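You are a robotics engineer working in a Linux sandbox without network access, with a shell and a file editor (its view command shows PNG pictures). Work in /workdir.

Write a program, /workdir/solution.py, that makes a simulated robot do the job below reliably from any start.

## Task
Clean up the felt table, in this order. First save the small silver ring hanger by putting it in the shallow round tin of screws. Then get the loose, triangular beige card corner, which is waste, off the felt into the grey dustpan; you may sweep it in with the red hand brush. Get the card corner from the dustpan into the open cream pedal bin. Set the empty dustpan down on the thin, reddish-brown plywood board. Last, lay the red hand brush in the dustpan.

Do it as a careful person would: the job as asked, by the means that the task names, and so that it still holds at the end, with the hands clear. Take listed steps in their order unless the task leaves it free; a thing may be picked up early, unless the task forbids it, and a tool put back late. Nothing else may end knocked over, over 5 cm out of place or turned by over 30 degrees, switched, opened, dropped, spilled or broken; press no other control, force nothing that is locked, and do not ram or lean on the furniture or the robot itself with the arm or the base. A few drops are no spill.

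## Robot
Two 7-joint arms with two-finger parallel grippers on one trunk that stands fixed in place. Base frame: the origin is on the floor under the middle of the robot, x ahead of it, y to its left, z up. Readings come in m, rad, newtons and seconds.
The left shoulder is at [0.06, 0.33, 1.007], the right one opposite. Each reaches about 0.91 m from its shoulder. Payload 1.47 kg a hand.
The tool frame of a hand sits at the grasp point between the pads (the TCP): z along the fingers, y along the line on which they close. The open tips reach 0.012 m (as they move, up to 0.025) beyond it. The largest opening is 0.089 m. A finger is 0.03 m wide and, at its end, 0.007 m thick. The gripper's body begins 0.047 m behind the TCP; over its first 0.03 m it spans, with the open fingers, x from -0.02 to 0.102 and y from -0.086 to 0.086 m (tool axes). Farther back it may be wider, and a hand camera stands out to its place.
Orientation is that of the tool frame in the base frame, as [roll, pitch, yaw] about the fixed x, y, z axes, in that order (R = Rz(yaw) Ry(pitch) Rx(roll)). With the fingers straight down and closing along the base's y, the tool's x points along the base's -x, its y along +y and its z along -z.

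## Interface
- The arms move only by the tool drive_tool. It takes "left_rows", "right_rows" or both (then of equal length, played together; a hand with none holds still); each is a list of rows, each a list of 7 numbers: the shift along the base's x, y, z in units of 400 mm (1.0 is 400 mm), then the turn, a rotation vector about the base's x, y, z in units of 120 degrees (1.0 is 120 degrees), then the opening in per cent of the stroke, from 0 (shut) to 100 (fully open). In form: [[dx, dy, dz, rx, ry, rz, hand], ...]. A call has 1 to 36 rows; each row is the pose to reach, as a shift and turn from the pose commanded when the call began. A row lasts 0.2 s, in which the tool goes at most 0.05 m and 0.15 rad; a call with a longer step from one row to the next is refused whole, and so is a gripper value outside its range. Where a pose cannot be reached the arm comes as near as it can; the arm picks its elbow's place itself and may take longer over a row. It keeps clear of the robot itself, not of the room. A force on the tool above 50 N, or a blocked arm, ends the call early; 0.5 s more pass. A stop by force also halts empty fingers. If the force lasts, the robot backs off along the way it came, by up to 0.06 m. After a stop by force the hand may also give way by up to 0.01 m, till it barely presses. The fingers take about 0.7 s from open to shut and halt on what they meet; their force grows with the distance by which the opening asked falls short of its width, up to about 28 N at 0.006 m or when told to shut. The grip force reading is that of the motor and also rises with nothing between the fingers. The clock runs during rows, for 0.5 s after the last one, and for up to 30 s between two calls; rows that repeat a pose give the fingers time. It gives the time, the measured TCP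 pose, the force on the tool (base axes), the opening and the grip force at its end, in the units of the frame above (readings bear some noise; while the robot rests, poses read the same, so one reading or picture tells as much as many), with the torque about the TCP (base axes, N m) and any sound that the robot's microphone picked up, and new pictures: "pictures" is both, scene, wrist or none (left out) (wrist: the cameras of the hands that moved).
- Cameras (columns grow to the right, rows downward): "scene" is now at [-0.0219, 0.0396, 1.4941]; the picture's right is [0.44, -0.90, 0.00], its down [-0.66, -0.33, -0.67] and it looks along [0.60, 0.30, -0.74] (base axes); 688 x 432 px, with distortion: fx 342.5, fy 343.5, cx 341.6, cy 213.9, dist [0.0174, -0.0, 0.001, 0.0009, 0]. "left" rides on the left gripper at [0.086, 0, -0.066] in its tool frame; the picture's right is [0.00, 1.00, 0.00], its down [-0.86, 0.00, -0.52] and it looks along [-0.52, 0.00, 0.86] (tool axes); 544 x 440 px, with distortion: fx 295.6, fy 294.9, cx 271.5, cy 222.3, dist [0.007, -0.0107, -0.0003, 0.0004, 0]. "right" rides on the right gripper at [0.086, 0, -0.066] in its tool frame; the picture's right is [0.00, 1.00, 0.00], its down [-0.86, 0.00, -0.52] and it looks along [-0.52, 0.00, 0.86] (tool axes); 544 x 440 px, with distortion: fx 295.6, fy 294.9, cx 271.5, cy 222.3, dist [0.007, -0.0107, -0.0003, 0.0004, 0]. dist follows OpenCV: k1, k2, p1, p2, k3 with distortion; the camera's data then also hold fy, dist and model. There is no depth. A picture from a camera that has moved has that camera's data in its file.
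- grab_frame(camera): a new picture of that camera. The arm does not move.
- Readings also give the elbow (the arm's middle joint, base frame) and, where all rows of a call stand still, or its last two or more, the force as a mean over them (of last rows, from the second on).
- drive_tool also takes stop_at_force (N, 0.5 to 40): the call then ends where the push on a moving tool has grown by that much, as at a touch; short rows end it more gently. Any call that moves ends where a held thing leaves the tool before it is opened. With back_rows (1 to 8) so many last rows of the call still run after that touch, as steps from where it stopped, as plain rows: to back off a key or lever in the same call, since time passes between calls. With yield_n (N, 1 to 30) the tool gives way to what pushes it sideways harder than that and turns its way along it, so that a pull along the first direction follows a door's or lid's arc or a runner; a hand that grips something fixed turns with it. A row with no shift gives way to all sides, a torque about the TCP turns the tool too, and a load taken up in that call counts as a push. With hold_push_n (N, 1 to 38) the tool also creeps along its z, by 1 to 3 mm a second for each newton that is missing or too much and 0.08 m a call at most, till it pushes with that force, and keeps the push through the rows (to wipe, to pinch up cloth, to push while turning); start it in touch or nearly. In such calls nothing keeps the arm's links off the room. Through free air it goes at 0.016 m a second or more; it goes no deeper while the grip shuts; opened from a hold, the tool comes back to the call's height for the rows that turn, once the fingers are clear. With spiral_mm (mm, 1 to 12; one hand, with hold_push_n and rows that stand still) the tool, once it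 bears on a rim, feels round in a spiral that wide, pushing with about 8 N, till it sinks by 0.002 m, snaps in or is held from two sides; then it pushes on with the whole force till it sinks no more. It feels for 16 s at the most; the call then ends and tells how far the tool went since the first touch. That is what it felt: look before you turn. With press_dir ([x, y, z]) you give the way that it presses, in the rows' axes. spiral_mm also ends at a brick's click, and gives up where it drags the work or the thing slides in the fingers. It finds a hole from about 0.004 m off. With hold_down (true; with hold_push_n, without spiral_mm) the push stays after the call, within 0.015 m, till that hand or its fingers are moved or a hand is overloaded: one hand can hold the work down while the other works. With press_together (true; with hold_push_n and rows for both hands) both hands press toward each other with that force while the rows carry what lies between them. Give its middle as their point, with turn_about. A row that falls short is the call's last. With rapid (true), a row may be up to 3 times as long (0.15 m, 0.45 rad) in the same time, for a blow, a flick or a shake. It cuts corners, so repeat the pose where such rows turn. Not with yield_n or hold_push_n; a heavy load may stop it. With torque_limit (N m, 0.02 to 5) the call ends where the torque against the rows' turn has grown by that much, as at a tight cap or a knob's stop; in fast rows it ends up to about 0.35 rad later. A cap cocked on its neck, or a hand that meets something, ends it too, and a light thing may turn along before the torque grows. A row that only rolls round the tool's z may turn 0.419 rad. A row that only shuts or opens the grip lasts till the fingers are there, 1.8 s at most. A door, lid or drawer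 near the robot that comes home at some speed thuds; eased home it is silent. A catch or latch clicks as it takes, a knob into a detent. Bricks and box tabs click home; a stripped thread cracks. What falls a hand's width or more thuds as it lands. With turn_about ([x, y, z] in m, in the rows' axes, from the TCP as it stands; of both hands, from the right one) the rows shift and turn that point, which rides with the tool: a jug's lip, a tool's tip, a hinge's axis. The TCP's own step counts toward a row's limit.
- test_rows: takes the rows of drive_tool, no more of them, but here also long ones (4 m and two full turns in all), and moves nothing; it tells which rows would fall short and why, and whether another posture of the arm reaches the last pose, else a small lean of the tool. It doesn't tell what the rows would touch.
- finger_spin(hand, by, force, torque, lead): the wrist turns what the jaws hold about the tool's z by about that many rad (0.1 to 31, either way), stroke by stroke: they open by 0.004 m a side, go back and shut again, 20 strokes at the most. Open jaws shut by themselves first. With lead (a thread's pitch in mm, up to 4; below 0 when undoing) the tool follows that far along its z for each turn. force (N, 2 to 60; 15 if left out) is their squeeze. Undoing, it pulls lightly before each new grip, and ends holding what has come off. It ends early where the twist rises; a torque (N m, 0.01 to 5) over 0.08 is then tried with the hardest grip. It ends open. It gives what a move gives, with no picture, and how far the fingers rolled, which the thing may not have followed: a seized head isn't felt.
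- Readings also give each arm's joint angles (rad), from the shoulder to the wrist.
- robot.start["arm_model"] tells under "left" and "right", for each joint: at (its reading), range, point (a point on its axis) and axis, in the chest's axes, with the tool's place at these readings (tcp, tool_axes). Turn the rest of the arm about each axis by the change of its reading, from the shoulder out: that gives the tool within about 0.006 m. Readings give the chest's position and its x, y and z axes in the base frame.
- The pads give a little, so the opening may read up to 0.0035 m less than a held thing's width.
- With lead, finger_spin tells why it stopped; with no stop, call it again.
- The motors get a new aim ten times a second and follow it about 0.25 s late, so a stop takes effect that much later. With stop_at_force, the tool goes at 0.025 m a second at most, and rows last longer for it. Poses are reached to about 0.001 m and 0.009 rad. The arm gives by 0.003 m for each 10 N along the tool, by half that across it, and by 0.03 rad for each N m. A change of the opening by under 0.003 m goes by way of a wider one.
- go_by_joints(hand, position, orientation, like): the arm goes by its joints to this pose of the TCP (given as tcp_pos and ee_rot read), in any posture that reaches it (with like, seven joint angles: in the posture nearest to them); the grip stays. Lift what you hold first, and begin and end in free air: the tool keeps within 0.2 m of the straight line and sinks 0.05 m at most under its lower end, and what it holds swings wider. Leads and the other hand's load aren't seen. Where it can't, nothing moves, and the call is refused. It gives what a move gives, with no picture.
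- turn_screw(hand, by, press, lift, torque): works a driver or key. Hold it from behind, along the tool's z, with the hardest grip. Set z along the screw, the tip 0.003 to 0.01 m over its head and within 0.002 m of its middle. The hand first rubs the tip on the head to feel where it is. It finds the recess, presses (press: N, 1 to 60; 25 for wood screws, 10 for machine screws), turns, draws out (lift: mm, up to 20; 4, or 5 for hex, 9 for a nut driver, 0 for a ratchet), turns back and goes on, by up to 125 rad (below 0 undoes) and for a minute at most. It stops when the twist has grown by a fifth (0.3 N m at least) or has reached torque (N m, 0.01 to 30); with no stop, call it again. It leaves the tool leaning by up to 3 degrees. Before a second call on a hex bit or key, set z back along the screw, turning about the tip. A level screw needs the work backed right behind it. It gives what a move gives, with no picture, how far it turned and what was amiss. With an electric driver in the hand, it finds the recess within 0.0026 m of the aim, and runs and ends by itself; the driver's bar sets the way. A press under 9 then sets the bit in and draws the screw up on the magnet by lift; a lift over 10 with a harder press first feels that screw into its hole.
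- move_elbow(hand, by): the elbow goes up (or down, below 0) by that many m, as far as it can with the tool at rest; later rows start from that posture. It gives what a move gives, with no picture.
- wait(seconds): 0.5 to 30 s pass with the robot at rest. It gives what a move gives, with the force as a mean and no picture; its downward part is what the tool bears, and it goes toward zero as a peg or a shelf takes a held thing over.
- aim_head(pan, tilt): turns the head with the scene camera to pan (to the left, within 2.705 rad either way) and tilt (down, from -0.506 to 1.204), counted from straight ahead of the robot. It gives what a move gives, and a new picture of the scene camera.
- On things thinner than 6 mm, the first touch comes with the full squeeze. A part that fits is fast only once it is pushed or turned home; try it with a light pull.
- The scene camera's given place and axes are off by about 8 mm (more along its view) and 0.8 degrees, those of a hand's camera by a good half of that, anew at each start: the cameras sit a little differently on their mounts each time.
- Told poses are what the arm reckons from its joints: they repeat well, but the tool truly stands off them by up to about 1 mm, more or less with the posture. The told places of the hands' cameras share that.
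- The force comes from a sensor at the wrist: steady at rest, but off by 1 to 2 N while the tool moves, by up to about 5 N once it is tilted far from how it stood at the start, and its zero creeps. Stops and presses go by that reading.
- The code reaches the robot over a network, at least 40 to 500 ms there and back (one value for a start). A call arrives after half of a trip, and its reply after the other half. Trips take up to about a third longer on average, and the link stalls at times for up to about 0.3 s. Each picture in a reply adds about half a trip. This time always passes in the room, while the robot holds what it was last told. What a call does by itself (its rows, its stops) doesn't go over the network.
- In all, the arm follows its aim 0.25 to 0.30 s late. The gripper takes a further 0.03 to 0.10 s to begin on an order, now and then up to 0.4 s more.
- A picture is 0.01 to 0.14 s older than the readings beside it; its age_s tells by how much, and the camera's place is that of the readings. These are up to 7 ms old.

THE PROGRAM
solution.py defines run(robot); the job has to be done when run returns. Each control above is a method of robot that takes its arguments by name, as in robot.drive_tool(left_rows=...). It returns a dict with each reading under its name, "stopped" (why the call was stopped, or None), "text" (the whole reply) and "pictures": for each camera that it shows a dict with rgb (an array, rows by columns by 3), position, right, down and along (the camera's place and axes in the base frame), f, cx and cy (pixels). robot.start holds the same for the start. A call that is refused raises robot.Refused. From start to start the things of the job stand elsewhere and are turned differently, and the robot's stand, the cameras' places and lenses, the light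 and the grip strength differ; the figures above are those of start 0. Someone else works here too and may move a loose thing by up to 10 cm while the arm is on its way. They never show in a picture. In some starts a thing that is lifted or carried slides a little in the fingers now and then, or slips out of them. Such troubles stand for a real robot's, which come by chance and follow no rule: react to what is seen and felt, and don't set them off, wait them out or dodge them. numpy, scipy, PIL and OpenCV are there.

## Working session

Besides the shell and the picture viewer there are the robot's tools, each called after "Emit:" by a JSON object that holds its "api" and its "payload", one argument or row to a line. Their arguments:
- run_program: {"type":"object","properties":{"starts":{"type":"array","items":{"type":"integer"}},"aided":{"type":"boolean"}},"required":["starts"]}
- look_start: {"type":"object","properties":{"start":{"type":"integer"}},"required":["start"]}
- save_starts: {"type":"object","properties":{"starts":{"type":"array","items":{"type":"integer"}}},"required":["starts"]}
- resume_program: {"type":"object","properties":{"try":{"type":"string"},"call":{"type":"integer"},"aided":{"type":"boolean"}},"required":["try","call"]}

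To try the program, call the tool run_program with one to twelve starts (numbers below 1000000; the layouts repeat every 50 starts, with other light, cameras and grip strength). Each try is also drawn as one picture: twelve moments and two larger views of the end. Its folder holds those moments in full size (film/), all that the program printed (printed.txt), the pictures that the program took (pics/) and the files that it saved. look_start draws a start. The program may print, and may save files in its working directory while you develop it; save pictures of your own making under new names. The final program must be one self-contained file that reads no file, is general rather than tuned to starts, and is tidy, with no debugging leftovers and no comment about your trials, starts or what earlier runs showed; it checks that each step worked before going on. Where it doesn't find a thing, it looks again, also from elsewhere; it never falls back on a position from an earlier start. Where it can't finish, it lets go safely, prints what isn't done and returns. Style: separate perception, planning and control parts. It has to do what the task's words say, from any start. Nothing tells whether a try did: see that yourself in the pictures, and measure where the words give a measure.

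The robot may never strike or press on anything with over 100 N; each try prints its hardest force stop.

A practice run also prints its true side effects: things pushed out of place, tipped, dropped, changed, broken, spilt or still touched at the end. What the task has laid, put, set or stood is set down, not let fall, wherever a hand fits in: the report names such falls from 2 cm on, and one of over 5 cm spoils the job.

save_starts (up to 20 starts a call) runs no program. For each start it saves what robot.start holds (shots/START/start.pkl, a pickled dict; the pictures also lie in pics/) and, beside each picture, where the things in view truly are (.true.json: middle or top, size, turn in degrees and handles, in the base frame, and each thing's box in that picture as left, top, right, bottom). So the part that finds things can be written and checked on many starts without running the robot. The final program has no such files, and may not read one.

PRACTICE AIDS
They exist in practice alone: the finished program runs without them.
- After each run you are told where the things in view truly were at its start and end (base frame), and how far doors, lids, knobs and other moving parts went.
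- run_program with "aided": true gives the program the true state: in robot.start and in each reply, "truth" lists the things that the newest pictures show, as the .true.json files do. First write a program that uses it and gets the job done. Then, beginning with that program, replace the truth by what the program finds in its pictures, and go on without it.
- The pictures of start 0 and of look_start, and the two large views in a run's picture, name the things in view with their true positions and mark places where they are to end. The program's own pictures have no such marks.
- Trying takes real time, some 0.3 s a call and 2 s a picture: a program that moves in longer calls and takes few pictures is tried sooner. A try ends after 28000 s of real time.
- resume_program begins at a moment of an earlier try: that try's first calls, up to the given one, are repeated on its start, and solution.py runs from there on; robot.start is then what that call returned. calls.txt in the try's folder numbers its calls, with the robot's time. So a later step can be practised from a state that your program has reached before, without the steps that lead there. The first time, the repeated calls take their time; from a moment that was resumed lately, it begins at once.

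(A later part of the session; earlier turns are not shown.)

```bash
cd /workdir/dev; cat src/55*.py src/60*.py
```

```text
# ======================================================================================
# Planning: where things are to go
# ======================================================================================

RAKE_HEIGHT = 0.016


def by_cost(goals):
    return sorted(goals, key=lambda goal: goal.cost)


def tilted_goals(shape, middles, tilts, tilt_cost):
    """Goals that bring the middle of a thing to given points, at any turn and some tilt."""
    goals = []
    for (middle, cost), tilt in product(middles, np.radians(tilts)):
        for toward, yaw in product(turns(8), turns(6)) if tilt else product([0], turns(12)):
            axes = rot_z(toward) @ rot_y(tilt) @ rot_z(yaw - toward)
            place = middle + 0.5 * shape.radius * np.sin(tilt) * UP - axes @ shape.middle
            goals.append(Goal(Pose(place, axes), cost + tilt_cost * tilt ** 2))
    return by_cost(goals)


def goals_in_tin(tin, shape):
    """Poses of the hanger just above the screws."""
    return tilted_goals(shape, [(tin.pose.place((0, 0, 0.0125 + shape.middle[2])), 0)], (0, 15, 30, 42), 4.0)


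def goals_in_bin(bin_, shape):
    """Poses of the card in the bin's mouth, on the side away from the lid."""
    spots = [(0, -0.025, -0.03, 0), (0, -0.03, 0.015, 0.5)]
    middles = [(bin_.pose.place((x, y, BIN_HEIGHT + z)), cost) for x, y, z, cost in spots]
    return tilted_goals(shape, middles, (0, 25, 50, 70), 0.5)


def card_goals_in_pan(pan, shape):
    spots = [(0.05, 0, 0), (0.075, 0, 0.3), (0.06, 0.04, 0.4), (0.06, -0.04, 0.4)]
    middles = [(pan.pose.place((x, y, PAN_FLOOR + shape.middle[2])), cost) for x, y, cost in spots]
    return tilted_goals(shape, middles, (0,), 0)


def goals_on_board(board, shape):
    """Poses of the dustpan with its whole body on the board, the nearer to the middle the better."""
    goals = []
    body = box(*PAN_BODY.T.ravel(), 0, 0)
    for yaw in turns(24):
        spread = (body @ rot_z(yaw).T)[:, :2]
        low, high = -BOARD_HALF - spread.min(0) + 0.008, BOARD_HALF - spread.max(0) - 0.008
        if (low > high + 0.002).any():
            continue
        inset = np.minimum(0.012, (high - low) / 2)
        ideal = np.clip(0, low + inset, high - inset)
        places = [np.clip(ideal + step, low, high) for step in [0, *ring(0.035, 0, 6)[:, :2]]]
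        for place in np.unique(np.round(places, 3), axis=0):
            pose = Pose.flat(*place, yaw, BOARD_TOP)
            overhang = max(0, (abs(pose.place(shape.corners)[:, :2]) - BOARD_HALF).max())
            edge = np.minimum(place - low, high - place).min()
            goals.append(Goal(board.pose @ pose, 12 * norm(place) + 8 * overhang + 40 * max(0, 0.012 - edge)))
    return by_cost(goals)


@lru_cache(maxsize=None)
def brush_places(shape):
    """Poses in the pan's frame with the brush's head on the floor, clear of the walls and the handle."""
    points = np.vstack([np.linspace(part.points[:, None], part.points[None], 31).reshape(-1, 3)
                        for part in shape.parts])
    points = np.unique(np.round(points / 0.004) * 0.004, axis=0)
    goals = []
    for yaw in turns(24):
        turned, head = (p @ rot_z(yaw).T + PAN_FLOOR * UP for p in (points, shape.parts[2].points))
        fitting = []
        for x, y in product(np.arange(0.02, 0.111, 0.015), np.arange(-0.06, 0.061, 0.015)):
            place = (x, y, 0) - rot_z(yaw) @ (shape.middle * [1, 1, 0])
            low, high = (head + place).min(0), (head + place).max(0)
            room = min(low[0] + 0.034, 0.16 - high[0], low[1] + 0.1185, 0.1185 - high[1])
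            if room > 0.009:
                cost = 12 * np.hypot(x - 0.04, y) + 50 * max(0, 0.02 - room) + 10 * max(0, high[0] - 0.128)
                fitting.append(Goal(Pose.flat(*place[:2], yaw, PAN_FLOOR), cost))
        clear = (goal for goal in by_cost(fitting) if box_distance(
            (turned + goal.pose.p * [1, 1, 0])[:, None], PAN.lows[2:], PAN.highs[2:]).min() > 0.003)
        goals += islice(clear, 2)
    return by_cost(goals)


def brush_goals_in_pan(pan, shape):
    return [Goal(pan.pose @ goal.pose, goal.cost) for goal in brush_places(shape)]


def goals_on_felt(shape, grid, bare, near):
    """Places for a thing with bare felt all round it, the nearer to a point the better."""
    goals, half = [], int(shape.radius / grid.cell) + 5
    for yaw in turns(12):
        plan = np.zeros((2 * half + 1,) * 2, np.uint8)
        paint(plan, ((shape.corners - shape.middle) @ rot_z(yaw).T)[:, 1::-1] / grid.cell + half, 1)
        plan = grow(plan, 2)
        fits = correlate(bare.astype(np.float32), plan) > plan.sum() - 0.5
        for middle in grid.points(TABLE)[::3, ::3][fits[::3, ::3]]:
            pose = Pose(middle - rot_z(yaw) @ (shape.middle * [1, 1, 0]), rot_z(yaw))
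            goals.append(Goal(pose, 2 * norm((middle - near)[:2])))
    return by_cost(goals)


def gap_to(pan_pose, point):
    """How far the dustpan is from a point on the felt and from the fingers' way down to it."""
    return PAN.distance(pan_pose.local(point + np.outer((0, 0.05), UP))).min()


def goals_clear_of(pan_pose, point, grid, bare):
    """Places on bare felt, near where the dustpan stands, that leave more room round a point."""
    goals, least = [], max(0.045, gap_to(pan_pose, point) + 0.02)
    for far, toward, spin in product((0.04, 0.06, 0.09, 0.13), turns(12), (0, 0.3, -0.3, 0.6, -0.6)):
        pose = Pose.flat(*(pan_pose.p + far * heading(toward))[:2], pan_pose.yaw + spin)
        gap = gap_to(pose, point)
        if gap > least and bare[grid.index(pose.place(PAN.skin))].all():
            goals.append(Goal(pose, far + 0.3 * abs(spin) + 20 * max(0, 0.12 - gap)))
    return by_cost(goals)


@lru_cache(maxsize=None)
def rake_poses():
    """Poses of the overturned dustpan with its handle's tip on the origin, and what each costs."""
    goals = []
    for yaw, slope, roll in product(turns(36), np.radians((28, 36, 44, 52)), np.radians((0, 20, -20, 45, -45))):
        axes = rot_z(yaw) @ rot_y(-slope) @ rot_x(np.pi + roll)
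        tip, body = (points @ axes.T for points in (PAN.parts[-1].points[4:], PAN.corners[:-8]))
        pose = Pose(-np.append(tip.mean(0)[:2], tip[:, 2].min()), axes)
        if body[:, 2].min() + pose.p[2] > 0.035:
            goals.append(Goal(pose, 0.3 * abs(roll)))
    return goals


def home_of(things):
    """A point on the table in easy reach, between the robot and the board."""
    return things["board"].pose.p * [0.6, 0.6, 1]


def pull_length(things, brush, way):
    """How far the brush can be drawn one way before it meets the bin or the tin."""
    points = brush.pose.place(brush.shape.skin)
    for far in np.arange(0.08, 0.22, 0.02):
        if min(shape.distance(pose.local(points + far * way)).min()
               for shape, pose in (things["bin"], things["tin"])) < 0.05:
            return far
    return 0.22


def rake_goals(things, brush, shape):
    """Poses in which the dustpan's handle hooks the brush, to draw it sideways and homeward.

    A brush that points homeward is best hooked at its far end, so that it turns as it goes.
    The steeper the handle meets the brush, the less likely it is to ride over it.
    """
    homeward = unit((home_of(things) - brush.pose.p) * [1, 1, 0])
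    side = brush.pose.R[:, 1] * np.sign(brush.pose.R[:, 1] @ homeward)
    way, best_place = unit(side + homeward), 0.05 - 0.09 * brush.pose.R[:, 0] @ homeward
    length, gaps, goals = pull_length(things, brush, way), np.arange(0.02, 0.14, 0.01), []
    shank = np.linspace(*shape.parts[-1].points.reshape(2, 4, 3), 9).reshape(-1, 3)
    for place, hook in product(np.arange(-0.07, 0.11, 0.03), rake_poses()):
        rising = hook.pose.R[:, 0]
        if rising @ homeward < 0:
            continue
        point = brush.pose.place((place, brush.shape.middle[1], RAKE_HEIGHT))
        swept = point + hook.pose.place(shank) - gaps[:, None, None] * side
        swept[..., 2] = np.maximum(swept[..., 2], TABLE + brush.shape.highs[:, 2].max() - 0.005)
        cost = hook.cost + 12 * abs(place - best_place) + 3 * max(0, 1.0 - np.arctan2(rising[2], rising @ side))
        for gap in gaps[brush.shape.distance(brush.pose.local(swept)).min(1) > 0.012][:1]:
            goals.append(Goal(hook.pose.shifted(point - gap * side), cost + 3 * gap, (length + 0.03) * way))
    return by_cost(goals)


# ======================================================================================
# Control
# ======================================================================================

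LIGHT_SQUEEZE = 0.0025


class Mishap(Trouble):
    """Something went otherwise than planned; the step can be tried again."""


class NoWay(Mishap):
    """An arm cannot be brought into a posture."""


class Knock(Mishap):
    """An arm has met something on its way."""


class NoHold(Mishap):
    """A thing could not be taken; something may be in the way."""


class OutOfReach(Mishap):
    """The load has to be set down and taken anew."""


class Arms:
    """Gives the robot its orders, and keeps its readings, the working hand and what that holds."""

    def __init__(self, robot):
        self.robot, self.readings = robot, dict(robot.start)
        self.opening = {hand: self.width(hand) for hand in HANDS}
        self.hand, self.load = None, None

    def call(self, control, **arguments):
        reply = getattr(self.robot, control)(**arguments)
        self.readings.update(reply)
        return reply

    def joints(self, hand):
        return np.array(self.readings[f"{hand}_joint angles"])

    def pose(self, hand):
        return Pose(np.array(self.readings[f"{hand}_tcp_pos"]),
                    Rotation.from_euler("xyz", self.readings[f"{hand}_ee_rot"]).as_matrix())

    def width(self, hand):
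        return self.readings[f"{hand}_gripper_width"]

    def balls(self):
        """Centres and radii of balls round both arms as they stand."""
        arms = [arm_balls(hand, self.joints(hand), hand_balls(self.width(hand))) for hand in HANDS]
        return np.vstack([arm[0] for arm in arms]), np.concatenate([arm[1] for arm in arms])

    def carried(self):
        return [Thing(self.load.shape, self.pose(self.hand) @ self.load.pose)] if self.load else []

    def play(self, hand, rows, **options):
        """Play rows of (shift, turn, opening); True if nothing stopped them."""
        scaled = [[*(shift / 0.4), *(spin / np.radians(120)), min(100.0, 100 * opening / FULL_OPENING)]
                  for shift, spin, opening in rows]
        return not self.call("drive_tool", **{f"{hand}_rows": scaled}, pictures="none", **options)["stopped"]

    def drive(self, hand, corners, step=0.022, **options):
        """Take the tool along straight lines through some poses; True if nothing stopped it."""
        poses = polyline([self.pose(hand), *corners], step, 0.09)[1:]
        for first in range(0, len(poses), 36):
            start = self.pose(hand)
            rows = [(pose.p - start.p, start.turn_to(pose), self.opening[hand]) for pose in poses[first:first + 36]]
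            if not self.play(hand, rows, **options):
                return False
        return True

    def set_opening(self, hand, opening, steps=1):
        openings = np.linspace(self.width(hand), opening, steps + 1)[1:]
        self.opening[hand] = opening
        self.play(hand, [(np.zeros(3), np.zeros(3), max(value, 0.0)) for value in openings])

    def grips(self):
        """Whether the working hand holds anything; a slack grip is tightened to make sure."""
        if self.opening[self.hand] > 0 and self.readings[f"{self.hand}_gripper_force"] < 4:
            self.set_opening(self.hand, 0.0, steps=2)
        return self.width(self.hand) > 0.0012

    def go(self, hand, joints):
        """Move by the joints; False if the robot finds no way there."""
        pose = tool_pose(hand, joints)
        try:
            reply = self.call("go_by_joints", hand=hand, position=pose.p.tolist(), like=joints.tolist(),
                              orientation=Rotation.from_matrix(pose.R).as_euler("xyz").tolist())
        except self.robot.Refused:
            return False
        if reply["stopped"] and "left the tool" not in reply["stopped"]:
            raise Knock("the arm has met something")
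        return True

    def match_elbow(self, hand, joints):
        """Bring the elbow to the height that it has in a posture."""
        rise = link_frames(hand, joints)[2][0][2] - link_frames(hand, self.joints(hand))[2][0][2]
        if abs(rise) > 0.005:
            self.call("move_elbow", hand=hand, by=float(rise))


class Mover:
    """Takes the arms from one posture to another, round everything that is in the way."""

    JOINT_STEP = 0.5

    def __init__(self, arms, eyes):
        self.arms, self.eyes = arms, eyes
        self.shunned, self.barred, self.rng = [], [], np.random.default_rng(0)
        self.trails = {hand: [] for hand in HANDS}

    def planner(self):
        joints = {hand: self.arms.joints(hand) for hand in HANDS}
        return Planner(self.eyes.obstacles(), self.eyes.walls, self.eyes.front, joints, self.shunned, self.barred)

    def room(self, hand):
        load = self.arms.load if hand == self.arms.hand else None
        return self.planner().room(hand, self.arms.width(hand) + (0.02 if load else 0), load)

    def travel(self, hand, goal):
        margin = TRAVEL_MARGIN
        for _ in range(8):
            trail = self.trails[hand] + [self.arms.joints(hand)]
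            path = Router(self.room(hand), trail, goal, margin, self.barred, self.rng).path()
            if path is None:
                margin /= 2
                if margin < 0.005:
                    break
                continue
            stray = self.pass_through(hand, path)
            if stray is None:
                return
            self.barred.append((hand, stray))
            if np.allclose(stray, goal):
                raise NoWay("the arm does not take a posture")
        self.barred.append((hand, goal))
        raise NoWay("no free way for the arm")

    def pass_through(self, hand, path):
        """Follow a path in short steps; gives the first posture that the arm did not take, if any."""
        for a, b in zip([self.arms.joints(hand), *path], path):
            for step in np.linspace(a, b, int(abs(b - a).max() / self.JOINT_STEP) + 2)[1:]:
                if not self.step_to(hand, step):
                    return step
                self.check_load()
                meant, taken = arm_balls(hand, np.array([step, self.arms.joints(hand)]), PALM_BALLS)[0]
                if norm(meant - taken).max() > 0.025 and not np.allclose(step, path[-1]):
                    return step
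        return None

    def step_to(self, hand, joints):
        """One move by the joints; after a knock the arm goes back, and does not try that posture again."""
        before = self.arms.joints(hand)
        self.trails[hand].append(before)
        try:
            return self.arms.go(hand, joints)
        except Knock:
            self.barred.append((hand, joints))
            self.arms.go(hand, before)
            raise

    def use(self, hand):
        """Make a hand the working one, with the other arm out of its way."""
        if hand != self.arms.hand:
            self.rest(other_hand(hand))
            self.arms.hand = hand

    def rest(self, hand, places=DRAWN_IN):
        self.travel(hand, self.planner().rest(hand, places))

    def check_load(self):
        if self.arms.load and not self.arms.grips():
            (shape, pose), self.arms.load = self.arms.carried()[0], None
            self.eyes.expect(shape, pose)
            raise Mishap(f"the {shape.name} slipped out of the fingers")

    def view_from_above(self, point, distance):
        """A hand camera's picture of a point; None if no hand gets there."""
        first = self.arms.hand or "left"
        hands = [first] if self.arms.load else [first, other_hand(first)]
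        found = self.planner().vantage(point, distance, hands, self.arms.load)
        if not found:
            return None
        hand, joints = found
        with suppress(NoWay):
            self.use(hand)
            if not self.arms.load:
                self.arms.set_opening(hand, FULL_OPENING)
            self.travel(hand, joints)
            return self.eyes.from_hand(hand)
        return None


class Handler(Mover):
    """Takes things and sets them down, looking again at every stage."""

    def line_is_free(self, room, line, taking):
        """Whether the arm, as it stands, can take the tool along a line."""
        corners = [self.arms.pose(room.hand), *line]
        clearance = room.along(self.arms.joints(room.hand)[None], polyline(corners, 0.03))[0][0]
        return clearance > -2 * GRAZE and room.tool_fits(polyline(corners, 0.015)[::-1], taking, 2 * GRAZE)

    def approach(self, visit, load, opening, aim, taking):
        """Go to just short of the inner end of a line, and shift the line twice to where the aim tells."""
        hand, line = self.arms.hand, visit.line
        self.travel(hand, visit.entry)
        if not self.line_is_free(self.planner().room(hand, opening, load), line, taking):
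            self.arms.match_elbow(hand, visit.entry)
        try:
            for hovering in (False, True):
                line = moved_line(line, aim())
                room = self.planner().room(hand, opening, load)
                if not self.line_is_free(room, line[-1:] if hovering else line[1:], taking):
                    raise Mishap("the way down is not free")
                if not hovering and not self.arms.drive(hand, hover_line(line, not taking)[1:], stop_at_force=8):
                    self.check_load()
                    raise NoHold("the hand met something")
        except Mishap:
            self.leave(line)
            raise
        return line

    def leave(self, line):
        """Back out along a line from wherever the tool stands on it."""
        here = self.arms.pose(self.arms.hand)
        way = hover_line(line, bool(self.arms.load))[::-1]
        self.arms.drive(self.arms.hand, [pose for pose in way[:-1] if pose.p[2] > here.p[2] + 0.002] + way[-1:])
        self.check_load()

    def close_in(self, end, force):
        """Go the last short way, and stop at a touch; a touch well short of the end has to be felt twice."""
        hand = self.arms.hand
        for _ in range(2):
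            self.arms.drive(hand, [self.arms.pose(hand).toward(end, 0.2), end], stop_at_force=force)
            if norm(self.arms.pose(hand).p - end.p) < 0.015:
                return

    def sighted(self, name):
        """A thing as the working hand's camera sees it now."""
        if not self.eyes.check(self.arms.hand, name):
            raise Mishap(f"the {name} is not where it was")
        return self.eyes.things[name]

    def take(self, plan):
        """Pick up a thing as planned."""
        hand, shape, grasp, load = plan.hand, plan.shape, plan.grasp, plan.grasp.load

        def aim():
            thing = self.sighted(shape.name)
            if thing.shape is not shape:
                raise Mishap(f"the {shape.name} lies on another side")
            return thing.pose @ grasp.pose

        self.shunned.append((hand, plan.pick.line[-1]))
        self.use(hand)
        self.arms.set_opening(hand, grasp.opening)
        line = self.approach(plan.pick, load, grasp.opening, aim, True)
        self.close_in(line[-1], 4)
        if norm(self.arms.pose(hand).p - line[-1].p) < 0.004:
            shut = grasp.width - LIGHT_SQUEEZE if shape is HANGER else 0.0
            self.arms.set_opening(hand, shut, steps=2 + int(60 * grasp.opening))
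            if self.arms.grips() and 0.3 * grasp.width < self.arms.width(hand) < grasp.width + 0.016:
                self.arms.load = load
                self.leave(line)
                self.shunned.pop()
                return
            self.arms.set_opening(hand, grasp.opening)
        self.leave(line)
        raise NoHold(f"the fingers did not get hold of the {shape.name}")

    def bring(self, goals, target):
        """Take the load to just over the best of some goals, which go along with a named target.

        Gives that goal and the line to it.
        """
        hand, load = self.arms.hand, self.arms.load
        found = self.planner().best_goal(self.room(hand), goals, self.arms.joints(hand)[None], np.zeros(1))
        if not found:
            raise OutOfReach(f"the {load.shape.name} cannot be brought to its place like this")
        _, goal, _, visit = found
        end = visit.line[-1]
        on_target = target and self.eyes.things[target].pose.inverse() @ end
        self.shunned.append((hand, end))
        line = self.approach(visit, load, self.arms.width(hand) + 0.02,
                             lambda: self.sighted(target).pose @ on_target if target else end, False)
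        self.shunned.pop()
        return goal, line

    def put(self, goals, touch, target=None):
        """Take the load to the best of some goals and let go of it."""
        line = self.bring(goals, target)[1]
        self.close_in(line[-1].raised(-0.006 if touch else 0), touch or 3)
        if self.arms.grips():
            self.let_go()
        self.leave(line)

    def rake(self, goals, target):
        """Hook the load behind a thing and draw that along, as far as the way is free."""
        goal, line = self.bring(goals, target)
        self.close_in(line[-1], 3)
        hand, thing = self.arms.hand, self.eyes.things[target]
        room, start = self.room(hand), self.arms.pose(hand)
        room.things = [other for other in room.things if other is not thing]
        for pull in np.outer((1, 0.8, 0.6, 0.4), goal.pull):
            if self.line_is_free(room, [start.shifted(pull), start.shifted(pull).raised(LIFT)], False):
                self.eyes.expect(thing.shape, thing.pose.shifted(0.8 * pull))
                self.arms.drive(hand, [start.shifted(pull)], stop_at_force=8)
                line = [start.shifted(pull).raised(LIFT), self.arms.pose(hand)]
                break
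        else:
            self.shunned.append((hand, start))
        self.leave(line)

    def put_straight_down(self):
        """Lower the load till it touches whatever is beneath, and let go of it."""
        start = self.arms.pose(self.arms.hand)
        self.close_in(start.raised(TABLE - start.p[2]), 4)
        self.let_go()
        self.arms.drive(self.arms.hand, [start])

    def let_go(self):
        (shape, pose), width = self.arms.carried()[0], self.arms.width(self.arms.hand)
        self.arms.load = None
        self.arms.set_opening(self.arms.hand, width + np.clip(width, 0.015, 0.02), steps=3)
        self.eyes.expect(shape, pose)


def moved_line(line, end):
    """A line shifted and turned to a new end; a large change is a mishap."""
    if norm(end.p - line[-1].p) > 0.035 or norm(line[-1].turn_to(end)) > 0.6:
        raise Mishap("something has moved")
    return [Pose(pose.p + end.p - line[-1].p, end.R) for pose in line]
```

```bash
cd /workdir/dev; cat src/70*.py src/40*.py
```

```text
# ======================================================================================
# The job
# ======================================================================================

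# touch: the force at which the thing counts as set down; 0 where it is let go in a vessel.
Step = namedtuple("Step", "name target goals touch words")
STEPS = [
    Step("hanger", "tin", goals_in_tin, 0, "put the hanger in the screw tin"),
    Step("card", "dustpan", card_goals_in_pan, 3, "get the card corner into the dustpan"),
    Step("card", "bin", goals_in_bin, 0, "get the card corner from the dustpan into the bin"),
    Step("dustpan", "board", goals_on_board, 6, "set the dustpan down on the board"),
    Step("brush", "dustpan", brush_goals_in_pan, 6, "lay the brush in the dustpan"),
]
VESSEL = {step.name: step.target for step in STEPS if not step.touch}


def lies_on(thing, base):
    """Whether the card or the brush lies in the dustpan, or the dustpan's body on the board."""
    if thing.shape is PAN:
        foot = thing.pose.place(box(*PAN_BODY.T.ravel(), 0, 0))
        return all(covers(base, -BOARD_HALF - 0.015, BOARD_HALF + 0.015, point) for point in foot)
    if thing.shape.name == "card":
        return covers(base, PAN_BODY[0] + 0.015, PAN_BODY[1] - 0.015, middle_of(thing))
    head = thing.pose.place(thing.shape.parts[-1].points)
    return (covers(base, (-0.03, -0.09), (0.125, 0.09), middle_of(thing))
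            and all(covers(base, PAN_BODY[0] - 0.015, PAN_BODY[1] + 0.015, point) for point in head))


class Job:
    """Always works on the first step whose result does not stand."""

    MISHAPS = 18
    LOOKS = 14
    RAKINGS = 6
    RELAY_ABOVE = 4.0
    HAND_ROOM = 0.1

    def __init__(self, robot):
        self.arms = Arms(robot)
        self.eyes = Eyes(self.arms)
        self.handler = Handler(self.arms, self.eyes)
        self.taken_from, self.mishaps, self.rakings = {}, 0, 0
        self.stowed, self.set_down = set(), set()

    def survey(self):
        """Find the things with the head; the arm that hides the bin's lid is then swung aside for it."""
        eyes = self.eyes
        views = eyes.start_views()
        for angle in (-0.45, 0.2, 0.85):
            views.append(eyes.from_head(0.6 * heading(angle) + TABLE * UP))
        eyes.find_all(views)
        place = eyes.whereabouts("bin")[0]
        with suppress(Mishap):
            self.handler.use("left" if place[1] > 0 else "right")
            self.handler.rest(self.arms.hand, SWUNG_ACROSS)
        eyes.find_all(views + [eyes.from_head(place + BIN_HEIGHT * UP)])
        if "bin" not in eyes.things:
            raise Trouble("the bin is not in sight")
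        eyes.lid_seen = True

    def may_be_stowed(self, name):
        if name not in VESSEL or name not in self.taken_from:
            return False
        middle, reach = self.eyes.whereabouts(name)
        return norm(self.eyes.things[VESSEL[name]].pose.p - middle) < reach

    def views_of(self, name):
        """Ever new pictures of where a thing may be, the likeliest places first."""
        eyes, cells = self.eyes, self.eyes.CELLS.points(TABLE)
        middle, reach = eyes.whereabouts(name)
        radius = STANCES[name][0].radius
        if self.arms.hand:
            yield eyes.from_hand(self.arms.hand)
        yield eyes.from_head(middle)
        if self.arms.load and self.arms.load.shape.radius > 0.1:
            self.park()
        if self.may_be_stowed(name):
            vessel = eyes.things[VESSEL[name]]
            yield self.handler.view_from_above(vessel.pose.p + 0.02 * UP, 0.2 + vessel.shape.highs[0, 2])
        unseen = eyes.table_cells() & (norm(cells - middle) < reach - radius)
        for _ in range(2 if name in self.set_down and self.may_be_stowed(name) else self.LOOKS):
            if not unseen.any():
                return
            blind = unseen & eyes.blind_spots()
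            likely = cells[blind if blind.any() else unseen]
            nearest = likely[norm(likely - middle).argmin()]
            spot = likely[norm(likely - nearest) < 0.14].mean(0)
            unseen &= norm(cells - nearest) > 0.06
            view = self.handler.view_from_above(spot, np.clip(12 * radius, 0.26, 0.48))
            if view:
                yield view
                unseen &= ~eyes.shows(view, 25 * radius, eyes.others(name))

    def search(self, name):
        """Look for a thing about its last place; True if it is seen there or in its vessel."""
        views = []
        for view in filter(None, self.views_of(name)):
            views = views[-1:] + [view]
            self.eyes.review([view], but=name)
            if name in VESSEL and name not in self.taken_from:
                self.locate("dustpan")
            inside = self.may_be_stowed(name) and self.eyes.sees_inside(VESSEL[name], view)
            if not (inside and name in self.set_down) and self.eyes.find(name, views):
                return True
            if inside:
                self.stow(name)
                return True
        return False

    def stow(self, name):
        self.stowed.add(name)
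        del self.eyes.things[name]

    def locate(self, name):
        """Make sure where a thing is. One let go in its vessel and not seen outside counts as inside."""
        if name in self.stowed or self.eyes.knows(name) or name in self.eyes.things and self.search(name):
            return
        if name in self.set_down and self.may_be_stowed(name):
            self.stow(name)
            return
        if self.make_room(name, 0.06) and self.search(name):
            return
        self.eyes.doubted[name] = self.eyes.ANYWHERE
        if not self.search(name):
            raise Trouble(f"the {name} is not to be found")

    def stands(self, step):
        """Whether the result of a step stands, as far as is known."""
        things, name = self.eyes.things, step.name
        if name in self.stowed or not step.touch or not {name, step.target} <= things.keys():
            return name in self.stowed
        return name in self.set_down | {"card"} and lies_on(things[name], things[step.target])

    def next_step(self):
        for step in STEPS:
            if not self.arms.load:
                self.locate(step.name)
            if not self.arms.load and step.name not in self.stowed:
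                self.locate(step.target)
            if not self.stands(step):
                return step
        return None

    def bare_felt(self, name):
        """The cells on which a thing may be set down; the dustpan frees those round its own place."""
        bare, thing = self.eyes.bare & self.eyes.table_cells(self.HAND_ROOM), self.eyes.things[name]
        if thing.shape is PAN and thing.pose.p[2] == TABLE:
            bare |= PAN.distance(thing.pose.local(self.eyes.CELLS.points(TABLE + 0.03))) < 0.04
        return bare

    def spots_for(self, near, shape):
        return goals_on_felt(shape, self.eyes.CELLS, self.bare_felt(shape.name), near)

    def look_round(self, point):
        """See from well above whether anything near a point has moved."""
        view = self.handler.view_from_above(point, 0.45)
        if view:
            self.eyes.review([view])

    def make_room(self, name, gap):
        """Move the dustpan aside if it is within a gap of a small thing on the felt; True if that is done."""
        thing, pan = self.eyes.things.get(name), self.eyes.things.get("dustpan")
        if self.arms.load or not (name in VESSEL and thing and pan) or thing.pose.p[2] > TABLE:
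            return False
        if gap_to(pan.pose, middle_of(thing)) > gap:
            return False
        spots = goals_clear_of(pan.pose, middle_of(thing), self.eyes.CELLS, self.bare_felt("dustpan"))
        return self.shift(pan, lambda shape: spots)

    def shift(self, thing, spots_for):
        """Move a thing to one of some spots; False if no hand can."""
        plan = self.handler.planner().transfer(thing, spots_for)
        if plan:
            self.take(plan)
            self.handler.put([plan.goal], 3)
            self.locate(thing.shape.name)
        return bool(plan)

    def take(self, plan):
        name = plan.shape.name
        if name in VESSEL:
            self.set_down.discard(name)
        self.handler.take(plan)
        self.set_down.discard(name)
        self.taken_from[name] = self.eyes.things[name]

    def park(self):
        """Set the load down where it was taken or, if that is a tight place, rather on bare felt."""
        held = self.arms.carried()[0]
        before = self.taken_from[held.shape.name]
        roomy = self.eyes.table_cells(1.5 * self.HAND_ROOM)[self.eyes.CELLS.index(middle_of(before))]
        goals = [Goal(before.pose, -1.0 if roomy else 2.0)] * (before.shape is held.shape)
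        self.handler.put(by_cost(goals + self.spots_for(middle_of(held), held.shape)), 3)

    def fetch(self, step, grasps=()):
        """Pick up the thing of a step; where no one grasp will do, first move it to a better place."""
        thing, planner = self.eyes.things[step.name], self.handler.planner()
        goals = partial(step.goals, self.eyes.things[step.target])
        spots = partial(self.spots_for, middle_of(thing))
        plan = planner.transfer(thing, goals, grasps=grasps)
        cost = plan.cost if plan else 3 * self.RELAY_ABOVE
        relay = cost > self.RELAY_ABOVE and step.target != "bin" and planner.relay(thing, goals, spots, cost, grasps)
        if not (relay or plan) and self.make_room(step.name, 0.08):
            return
        try:
            if not (relay or plan):
                raise NoHold(f"no hand can take the {step.name} to the {step.target}")
            self.take(relay or plan)
        except NoHold:
            self.look_round(middle_of(thing))
            raise
        if relay:
            self.handler.put([relay.goal], 3)

    def brush_is_out_of_reach(self):
        """Whether the brush lies where no hand can take it, also after a closer look."""
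        for looked in (False, True):
            self.locate("brush")
            brush, pan = self.eyes.things["brush"], self.eyes.things["dustpan"]
            if covers(pan, *PAN_BODY, middle_of(brush)) or self.handler.planner().can_take(brush):
                return False
            if not looked:
                self.look_round(middle_of(brush))
        return True

    def rake_brush(self):
        """Draw the brush nearer with the empty dustpan."""
        self.locate("dustpan")
        things = self.eyes.things
        step = Step("dustpan", "brush", partial(rake_goals, things), 0, "rake the brush nearer")
        self.rakings += 1
        self.fetch(step, rake_grasps())
        if self.arms.load:
            try:
                self.handler.rake(step.goals(things["brush"], PAN), "brush")
            finally:
                if self.arms.load:
                    self.park()

    def clear_board(self):
        """Move the brush away if it lies on the board, or has been raked close to it; True if that is done."""
        things, half = self.eyes.things, BOARD_HALF + (0.03 if self.rakings else -0.03)
        brush = things["brush"]
        if not any(covers(things["board"], -half, half, point) for point in brush.pose.place(brush.shape.skin)):
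            return False
        return self.shift(brush, partial(self.spots_for, home_of(things)))

    def work_on(self, step):
        """Bring a step one move nearer to its end."""
        load = self.arms.load
        if not load:
            if step.name not in VESSEL and self.rakings < self.RAKINGS and self.brush_is_out_of_reach():
                self.rake_brush()
            elif not (step.target == "board" and self.clear_board() or self.make_room(step.name, 0.035)):
                self.fetch(step)
        elif load.shape.name != step.name:
            self.park()
        elif not self.eyes.knows(step.target):
            self.locate(step.target)
        else:
            try:
                self.handler.put(step.goals(self.eyes.things[step.target], load.shape), step.touch, step.target)
                self.set_down.add(step.name)
            except OutOfReach:
                self.park()
                raise

    def stand_back(self):
        """Draw the working arm in, and take a last look."""
        with suppress(Mishap):
            self.handler.rest(self.arms.hand)
        self.eyes.review([self.eyes.from_head(self.eyes.things["board"].pose.p)])

    def recover(self, mishap):
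        """Count a mishap; after a knock, see whether the bin still stands where it did."""
        self.mishaps += self.MISHAPS / 3 if isinstance(mishap, Knock) else 1
        if self.mishaps >= self.MISHAPS:
            raise Trouble(f"{mishap}, and too much has gone wrong")
        print(f"Trying again: {mishap}.")
        if isinstance(mishap, Knock):
            self.eyes.review([self.eyes.from_head(middle_of(self.eyes.things["bin"]))])

    def do(self):
        self.survey()
        checked = False
        for _ in range(4 * self.MISHAPS):
            try:
                step = self.next_step()
                if step:
                    checked = False
                    self.work_on(step)
                elif checked:
                    return
                else:
                    self.stand_back()
                    checked = True
            except Mishap as mishap:
                self.recover(mishap)
        raise Trouble("the results do not last")

    def give_up(self):
        """Set down whatever is held, and tell what is left to do."""
        for set_down in (self.park, self.park, self.handler.put_straight_down):
            with suppress(Exception):
                if self.arms.load:
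                    set_down()
        for step in STEPS:
            if not self.stands(step):
                print(f"Not done: {step.words}.")


def run(robot):
    job = Job(robot)
    try:
        job.do()
        print("The table is cleaned up.")
    except Exception as trouble:  # Whatever it is, nothing may be left hanging in the fingers.
        print(f"Stopping: {trouble}.")
        job.give_up()


# ======================================================================================
# Perception: keeping track of the table
# ======================================================================================

# The least fill, clear and seen with which a sighting counts.
LEAST = {"bin": (.80, .00, .35), "dustpan": (.80, .65, .45), "board": (.78, .58, .30), "card": (.70, .76, .60),
         "tin": (.73, .78, .70), "brush": (.62, .45, .45), "hanger": (.62, .88, .80)}
# How much less is needed of a thing that is seen about where it is known to be.
LENIENCY = np.array([.10, .22, .22])


def middle_of(thing):
    return thing.pose.place(thing.shape.middle)


def shows_well(view, thing):
    """Whether a camera is near enough to a thing, and looks down on it steeply enough."""
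    ray = view.pose.p - thing.pose.p
    return norm(ray) < 35 * thing.shape.radius and ray[2] > 0.55 * norm(ray)


class Eyes:
    """Takes pictures and keeps the places of the things up to date.

    A thing is doubted while its place is only a guess; the doubt tells how far off that may be.
    """

    CELLS = Grid(*TABLE_GRID, 0.02)
    NUDGE, ANYWHERE = 0.13, 3.0

    def __init__(self, arms):
        self.arms, self.cameras = arms, Cameras()
        self.things, self.doubted, self.missed = {}, {}, []
        self.front, self.walls, self.lid_seen = None, [], False
        self.seen, self.bare = np.zeros((2, *self.CELLS.shape), bool)

    def knows(self, name):
        return name in self.things and name not in self.doubted

    def expect(self, shape, pose):
        """Note where a thing should have come to rest."""
        x, y, _ = pose.place(shape.middle) - rot_z(pose.yaw) @ shape.middle
        self.things[shape.name] = resting(shape, x, y, pose.yaw, self.others(shape.name))
        self.doubted[shape.name] = self.NUDGE + 0.6 * max(0, pose.p[2] - TABLE)

    def whereabouts(self, name):
        """A point on the table, and the distance from it within which the whole of a thing lies."""
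        if name not in self.things:
            return np.array([0.6, 0.3, TABLE]), self.ANYWHERE
        thing = self.things[name]
        return np.append(middle_of(thing)[:2], TABLE), self.doubted.get(name, self.NUDGE) + thing.shape.radius

    def others(self, name):
        """The things that lie on the table, as far as is known, all but one."""
        held = self.arms.load and self.arms.load.shape.name
        return {key: thing for key, thing in self.things.items()
                if key not in (name, held) and self.doubted.get(key) != self.ANYWHERE}

    def obstacles(self):
        """The things to keep clear of; till the bin has been in full view, its lid may stand on any side."""
        if self.lid_seen or "bin" not in self.things:
            return self.things
        place = self.things["bin"].pose.p
        return {**self.things, **{yaw: Thing(BIN, Pose(place, rot_z(yaw))) for yaw in turns(8)}}

    def view(self, camera, picture):
        centres, radii = self.arms.balls()
        view = View(camera, picture, self.cameras, (centres, 1.1 * radii), self.others(None).values(),
                    self.arms.carried())
        self.cameras.add(view)
        return view

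    def start_views(self):
        return [self.view(camera, picture) for camera, picture in self.arms.robot.start["pictures"].items()]

    def from_hand(self, hand):
        return self.view(hand, self.arms.call("grab_frame", camera=hand)["pictures"][hand])

    def from_head(self, point):
        ray = point - HEAD
        tilt = np.clip(np.arctan2(-ray[2], norm(ray[:2])), -0.5, 1.2)
        reply = self.arms.call("aim_head", pan=float(bearing(ray)), tilt=float(tilt))
        return self.view("scene", reply["pictures"]["scene"])

    def backdrops(self, thing, views):
        return [Backdrop(view, thing.shape, thing.pose.p[2], self.others(thing.shape.name)) for view in views]

    def share_seen(self, name, views):
        thing = self.things[name]
        return max(share_in_sight(backdrop, thing) for backdrop in self.backdrops(thing, views))

    def counts(self, sighting):
        """Whether a sighting is good enough to be taken for the thing."""
        shape, known = sighting.thing.shape, self.things.get(sighting.thing.shape.name)
        in_place = (known and norm(middle_of(sighting.thing) - middle_of(known)) < 0.015 + 0.1 * shape.radius
                    and abs(wrap(sighting.thing.pose.yaw - known.pose.yaw)) * shape.radius < 0.07)
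        return (np.array(sighting[2:]) >= LEAST[shape.name] - LENIENCY * bool(in_place)).all()

    def is_mirage(self, sighting, views):
        """Whether a thing seen from afar lies where a close look has already found nothing."""
        thing = sighting.thing
        return not any(view.close for view in views) and any(
            name == thing.shape.name and norm(place - middle_of(thing)) < 0.02 for name, place in self.missed)

    def sightings(self, name, views):
        """The fits of a thing, on any of its sides, to the likeliest places where it may be."""
        known, others = self.things.get(name), self.others(name)
        middle, reach = self.whereabouts(name)
        bounds = np.maximum(middle[:2] - reach, TABLE_GRID[0]), np.minimum(middle[:2] + reach, TABLE_GRID[1])
        for shape in STANCES[name] if known else STANCES[name][:1]:
            backdrops = self.backdrops(Thing(shape, known.pose if known else Pose.flat(0, 0, 0)), views)
            anchor = known.pose if known and known.shape is shape else None
            starts = list(rough_places(shape, backdrops, others, bounds, 4 if reach > 0.5 else 2))
            for start in starts + [known] * bool(anchor):
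                sighting = fit(start, backdrops, others, anchor)
                if (sighting and self.counts(sighting) and not self.is_mirage(sighting, views)
                        and norm((middle_of(sighting.thing) - middle)[:2]) < reach - 0.8 * shape.radius):
                    as_known = anchor and (name in self.doubted or norm(anchor.turn_to(sighting.thing.pose)) < 0.6)
                    yield sighting._replace(score=sighting.score * (1.0 if as_known else 0.88))

    def find(self, name, views):
        """Look for a thing in some pictures; True if it is found."""
        best = max(self.sightings(name, views), key=lambda sighting: sighting.score, default=None)
        if best:
            self.things[name] = best.thing
            self.doubted.pop(name, None)
        return bool(best)

    def find_all(self, views):
        """Map the table anew, the larger things first."""
        self.things, self.front, self.walls = {}, None, []
        for name in ("bin", "dustpan", "board", "card", "tin", "brush", "hanger"):
            self.find(name, views)
        self.map_room(views)

    def review(self, views, but=None):
        """Catch up with any thing that the pictures show to have moved."""
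        for name, thing in self.others(but).items():
            good = [view for view in views if shows_well(view, thing)]
            if not good or self.share_seen(name, good) < max(0.6, LEAST[name][2]):
                continue
            sighting = self.knows(name) and fit(thing, self.backdrops(thing, good), self.others(name), thing.pose)
            if sighting and (np.array(sighting[2:]) >= LEAST[name]).all():
                self.things[name] = sighting.thing
            elif not (sighting and self.counts(sighting)) and not self.find(name, views):
                self.doubted.setdefault(name, self.NUDGE)
        self.map_room(views)

    def belies(self, backdrop, thing):
        """Whether a picture in which a thing was not found shows that it has left its place."""
        name, share = thing.shape.name, share_in_sight(backdrop, thing)
        if share < max(0.3, LEAST[name][2] - 0.1):
            return False
        part = share < 0.5 and fit(thing, [backdrop], self.others(name), thing.pose)
        return not (part and part.fill > 0.55 and norm(middle_of(part.thing) - middle_of(thing)) < 0.015)

    def check(self, hand, name):
        """Measure a thing again from close by; False if it should be in sight but is not found."""
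        thing, views = self.things[name], [self.from_hand(hand)]
        found = self.find(name, views)
        if not found and thing.shape.radius > 0.2:
            views.append(self.from_head(middle_of(thing)))
            found = self.find(name, views[1:])
        if not found and any(self.belies(backdrop, thing) for backdrop in self.backdrops(thing, views)):
            self.doubted.setdefault(name, self.NUDGE)
            self.missed += [(name, middle_of(thing))] * (name == "hanger")
        self.review(views, but=name)
        return self.knows(name)

    def sees_inside(self, vessel, view):
        """Whether a picture shows the hanger in the tin, or the card in the bin."""
        thing = self.things[vessel]
        if vessel == "tin":
            return norm(view.pose.p - thing.pose.p) < 0.4 and hanger_in_tin(view, thing) > 0.41
        return card_in_bin(view, thing) > 6e-4

    def map_room(self, views):
        """Note the table's edge, the frame at its end, and where the felt is bare."""
        things = self.others(None)
        self.front = self.front or table_front(views, things)
        frame = "bin" in things and find_frame(views, things, self.front)
        if frame and (not self.walls or -0.04 < frame.offset - self.walls[0].offset < 0):
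            self.walls = [frame]
        for view in views:
            shown = self.shows(view, 1.3, things)
            self.seen |= shown
            self.bare[shown] = view.sample(grow(view.felt, -2), self.CELLS.points(TABLE))[shown] > 0.9

    def shows(self, view, farthest, things):
        """The cells of the table that a picture shows between some things, from no farther than a distance."""
        points = self.CELLS.points(TABLE)
        in_sight = grow(view.free & ~view.shadow(things.values(), TABLE + 0.012), -3)
        return (view.sample(in_sight, points) > 0.99) & (norm(points - view.pose.p) < farthest)

    def table_cells(self, margin=0.0):
        """The cells of the table on which a thing may lie within reach, a margin off the bin and the frame."""
        points = self.CELLS.points(TABLE + 0.01)
        across, edge = self.front
        cells = np.minimum(*(norm(points - shoulder) for shoulder in SHOULDER.values())) < 1.0
        cells &= (points @ across > edge) & (norm(points - self.things["bin"].pose.p) > BIN_RADIUS + margin / 2)
        for wall in self.walls:
            cells &= points @ wall.normal < wall.offset - margin
        return cells

    def blind_spots(self):
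        """The larger patches of the table that no picture has shown yet."""
        return grow(grow(self.table_cells() & ~self.seen, -1), 1)
```

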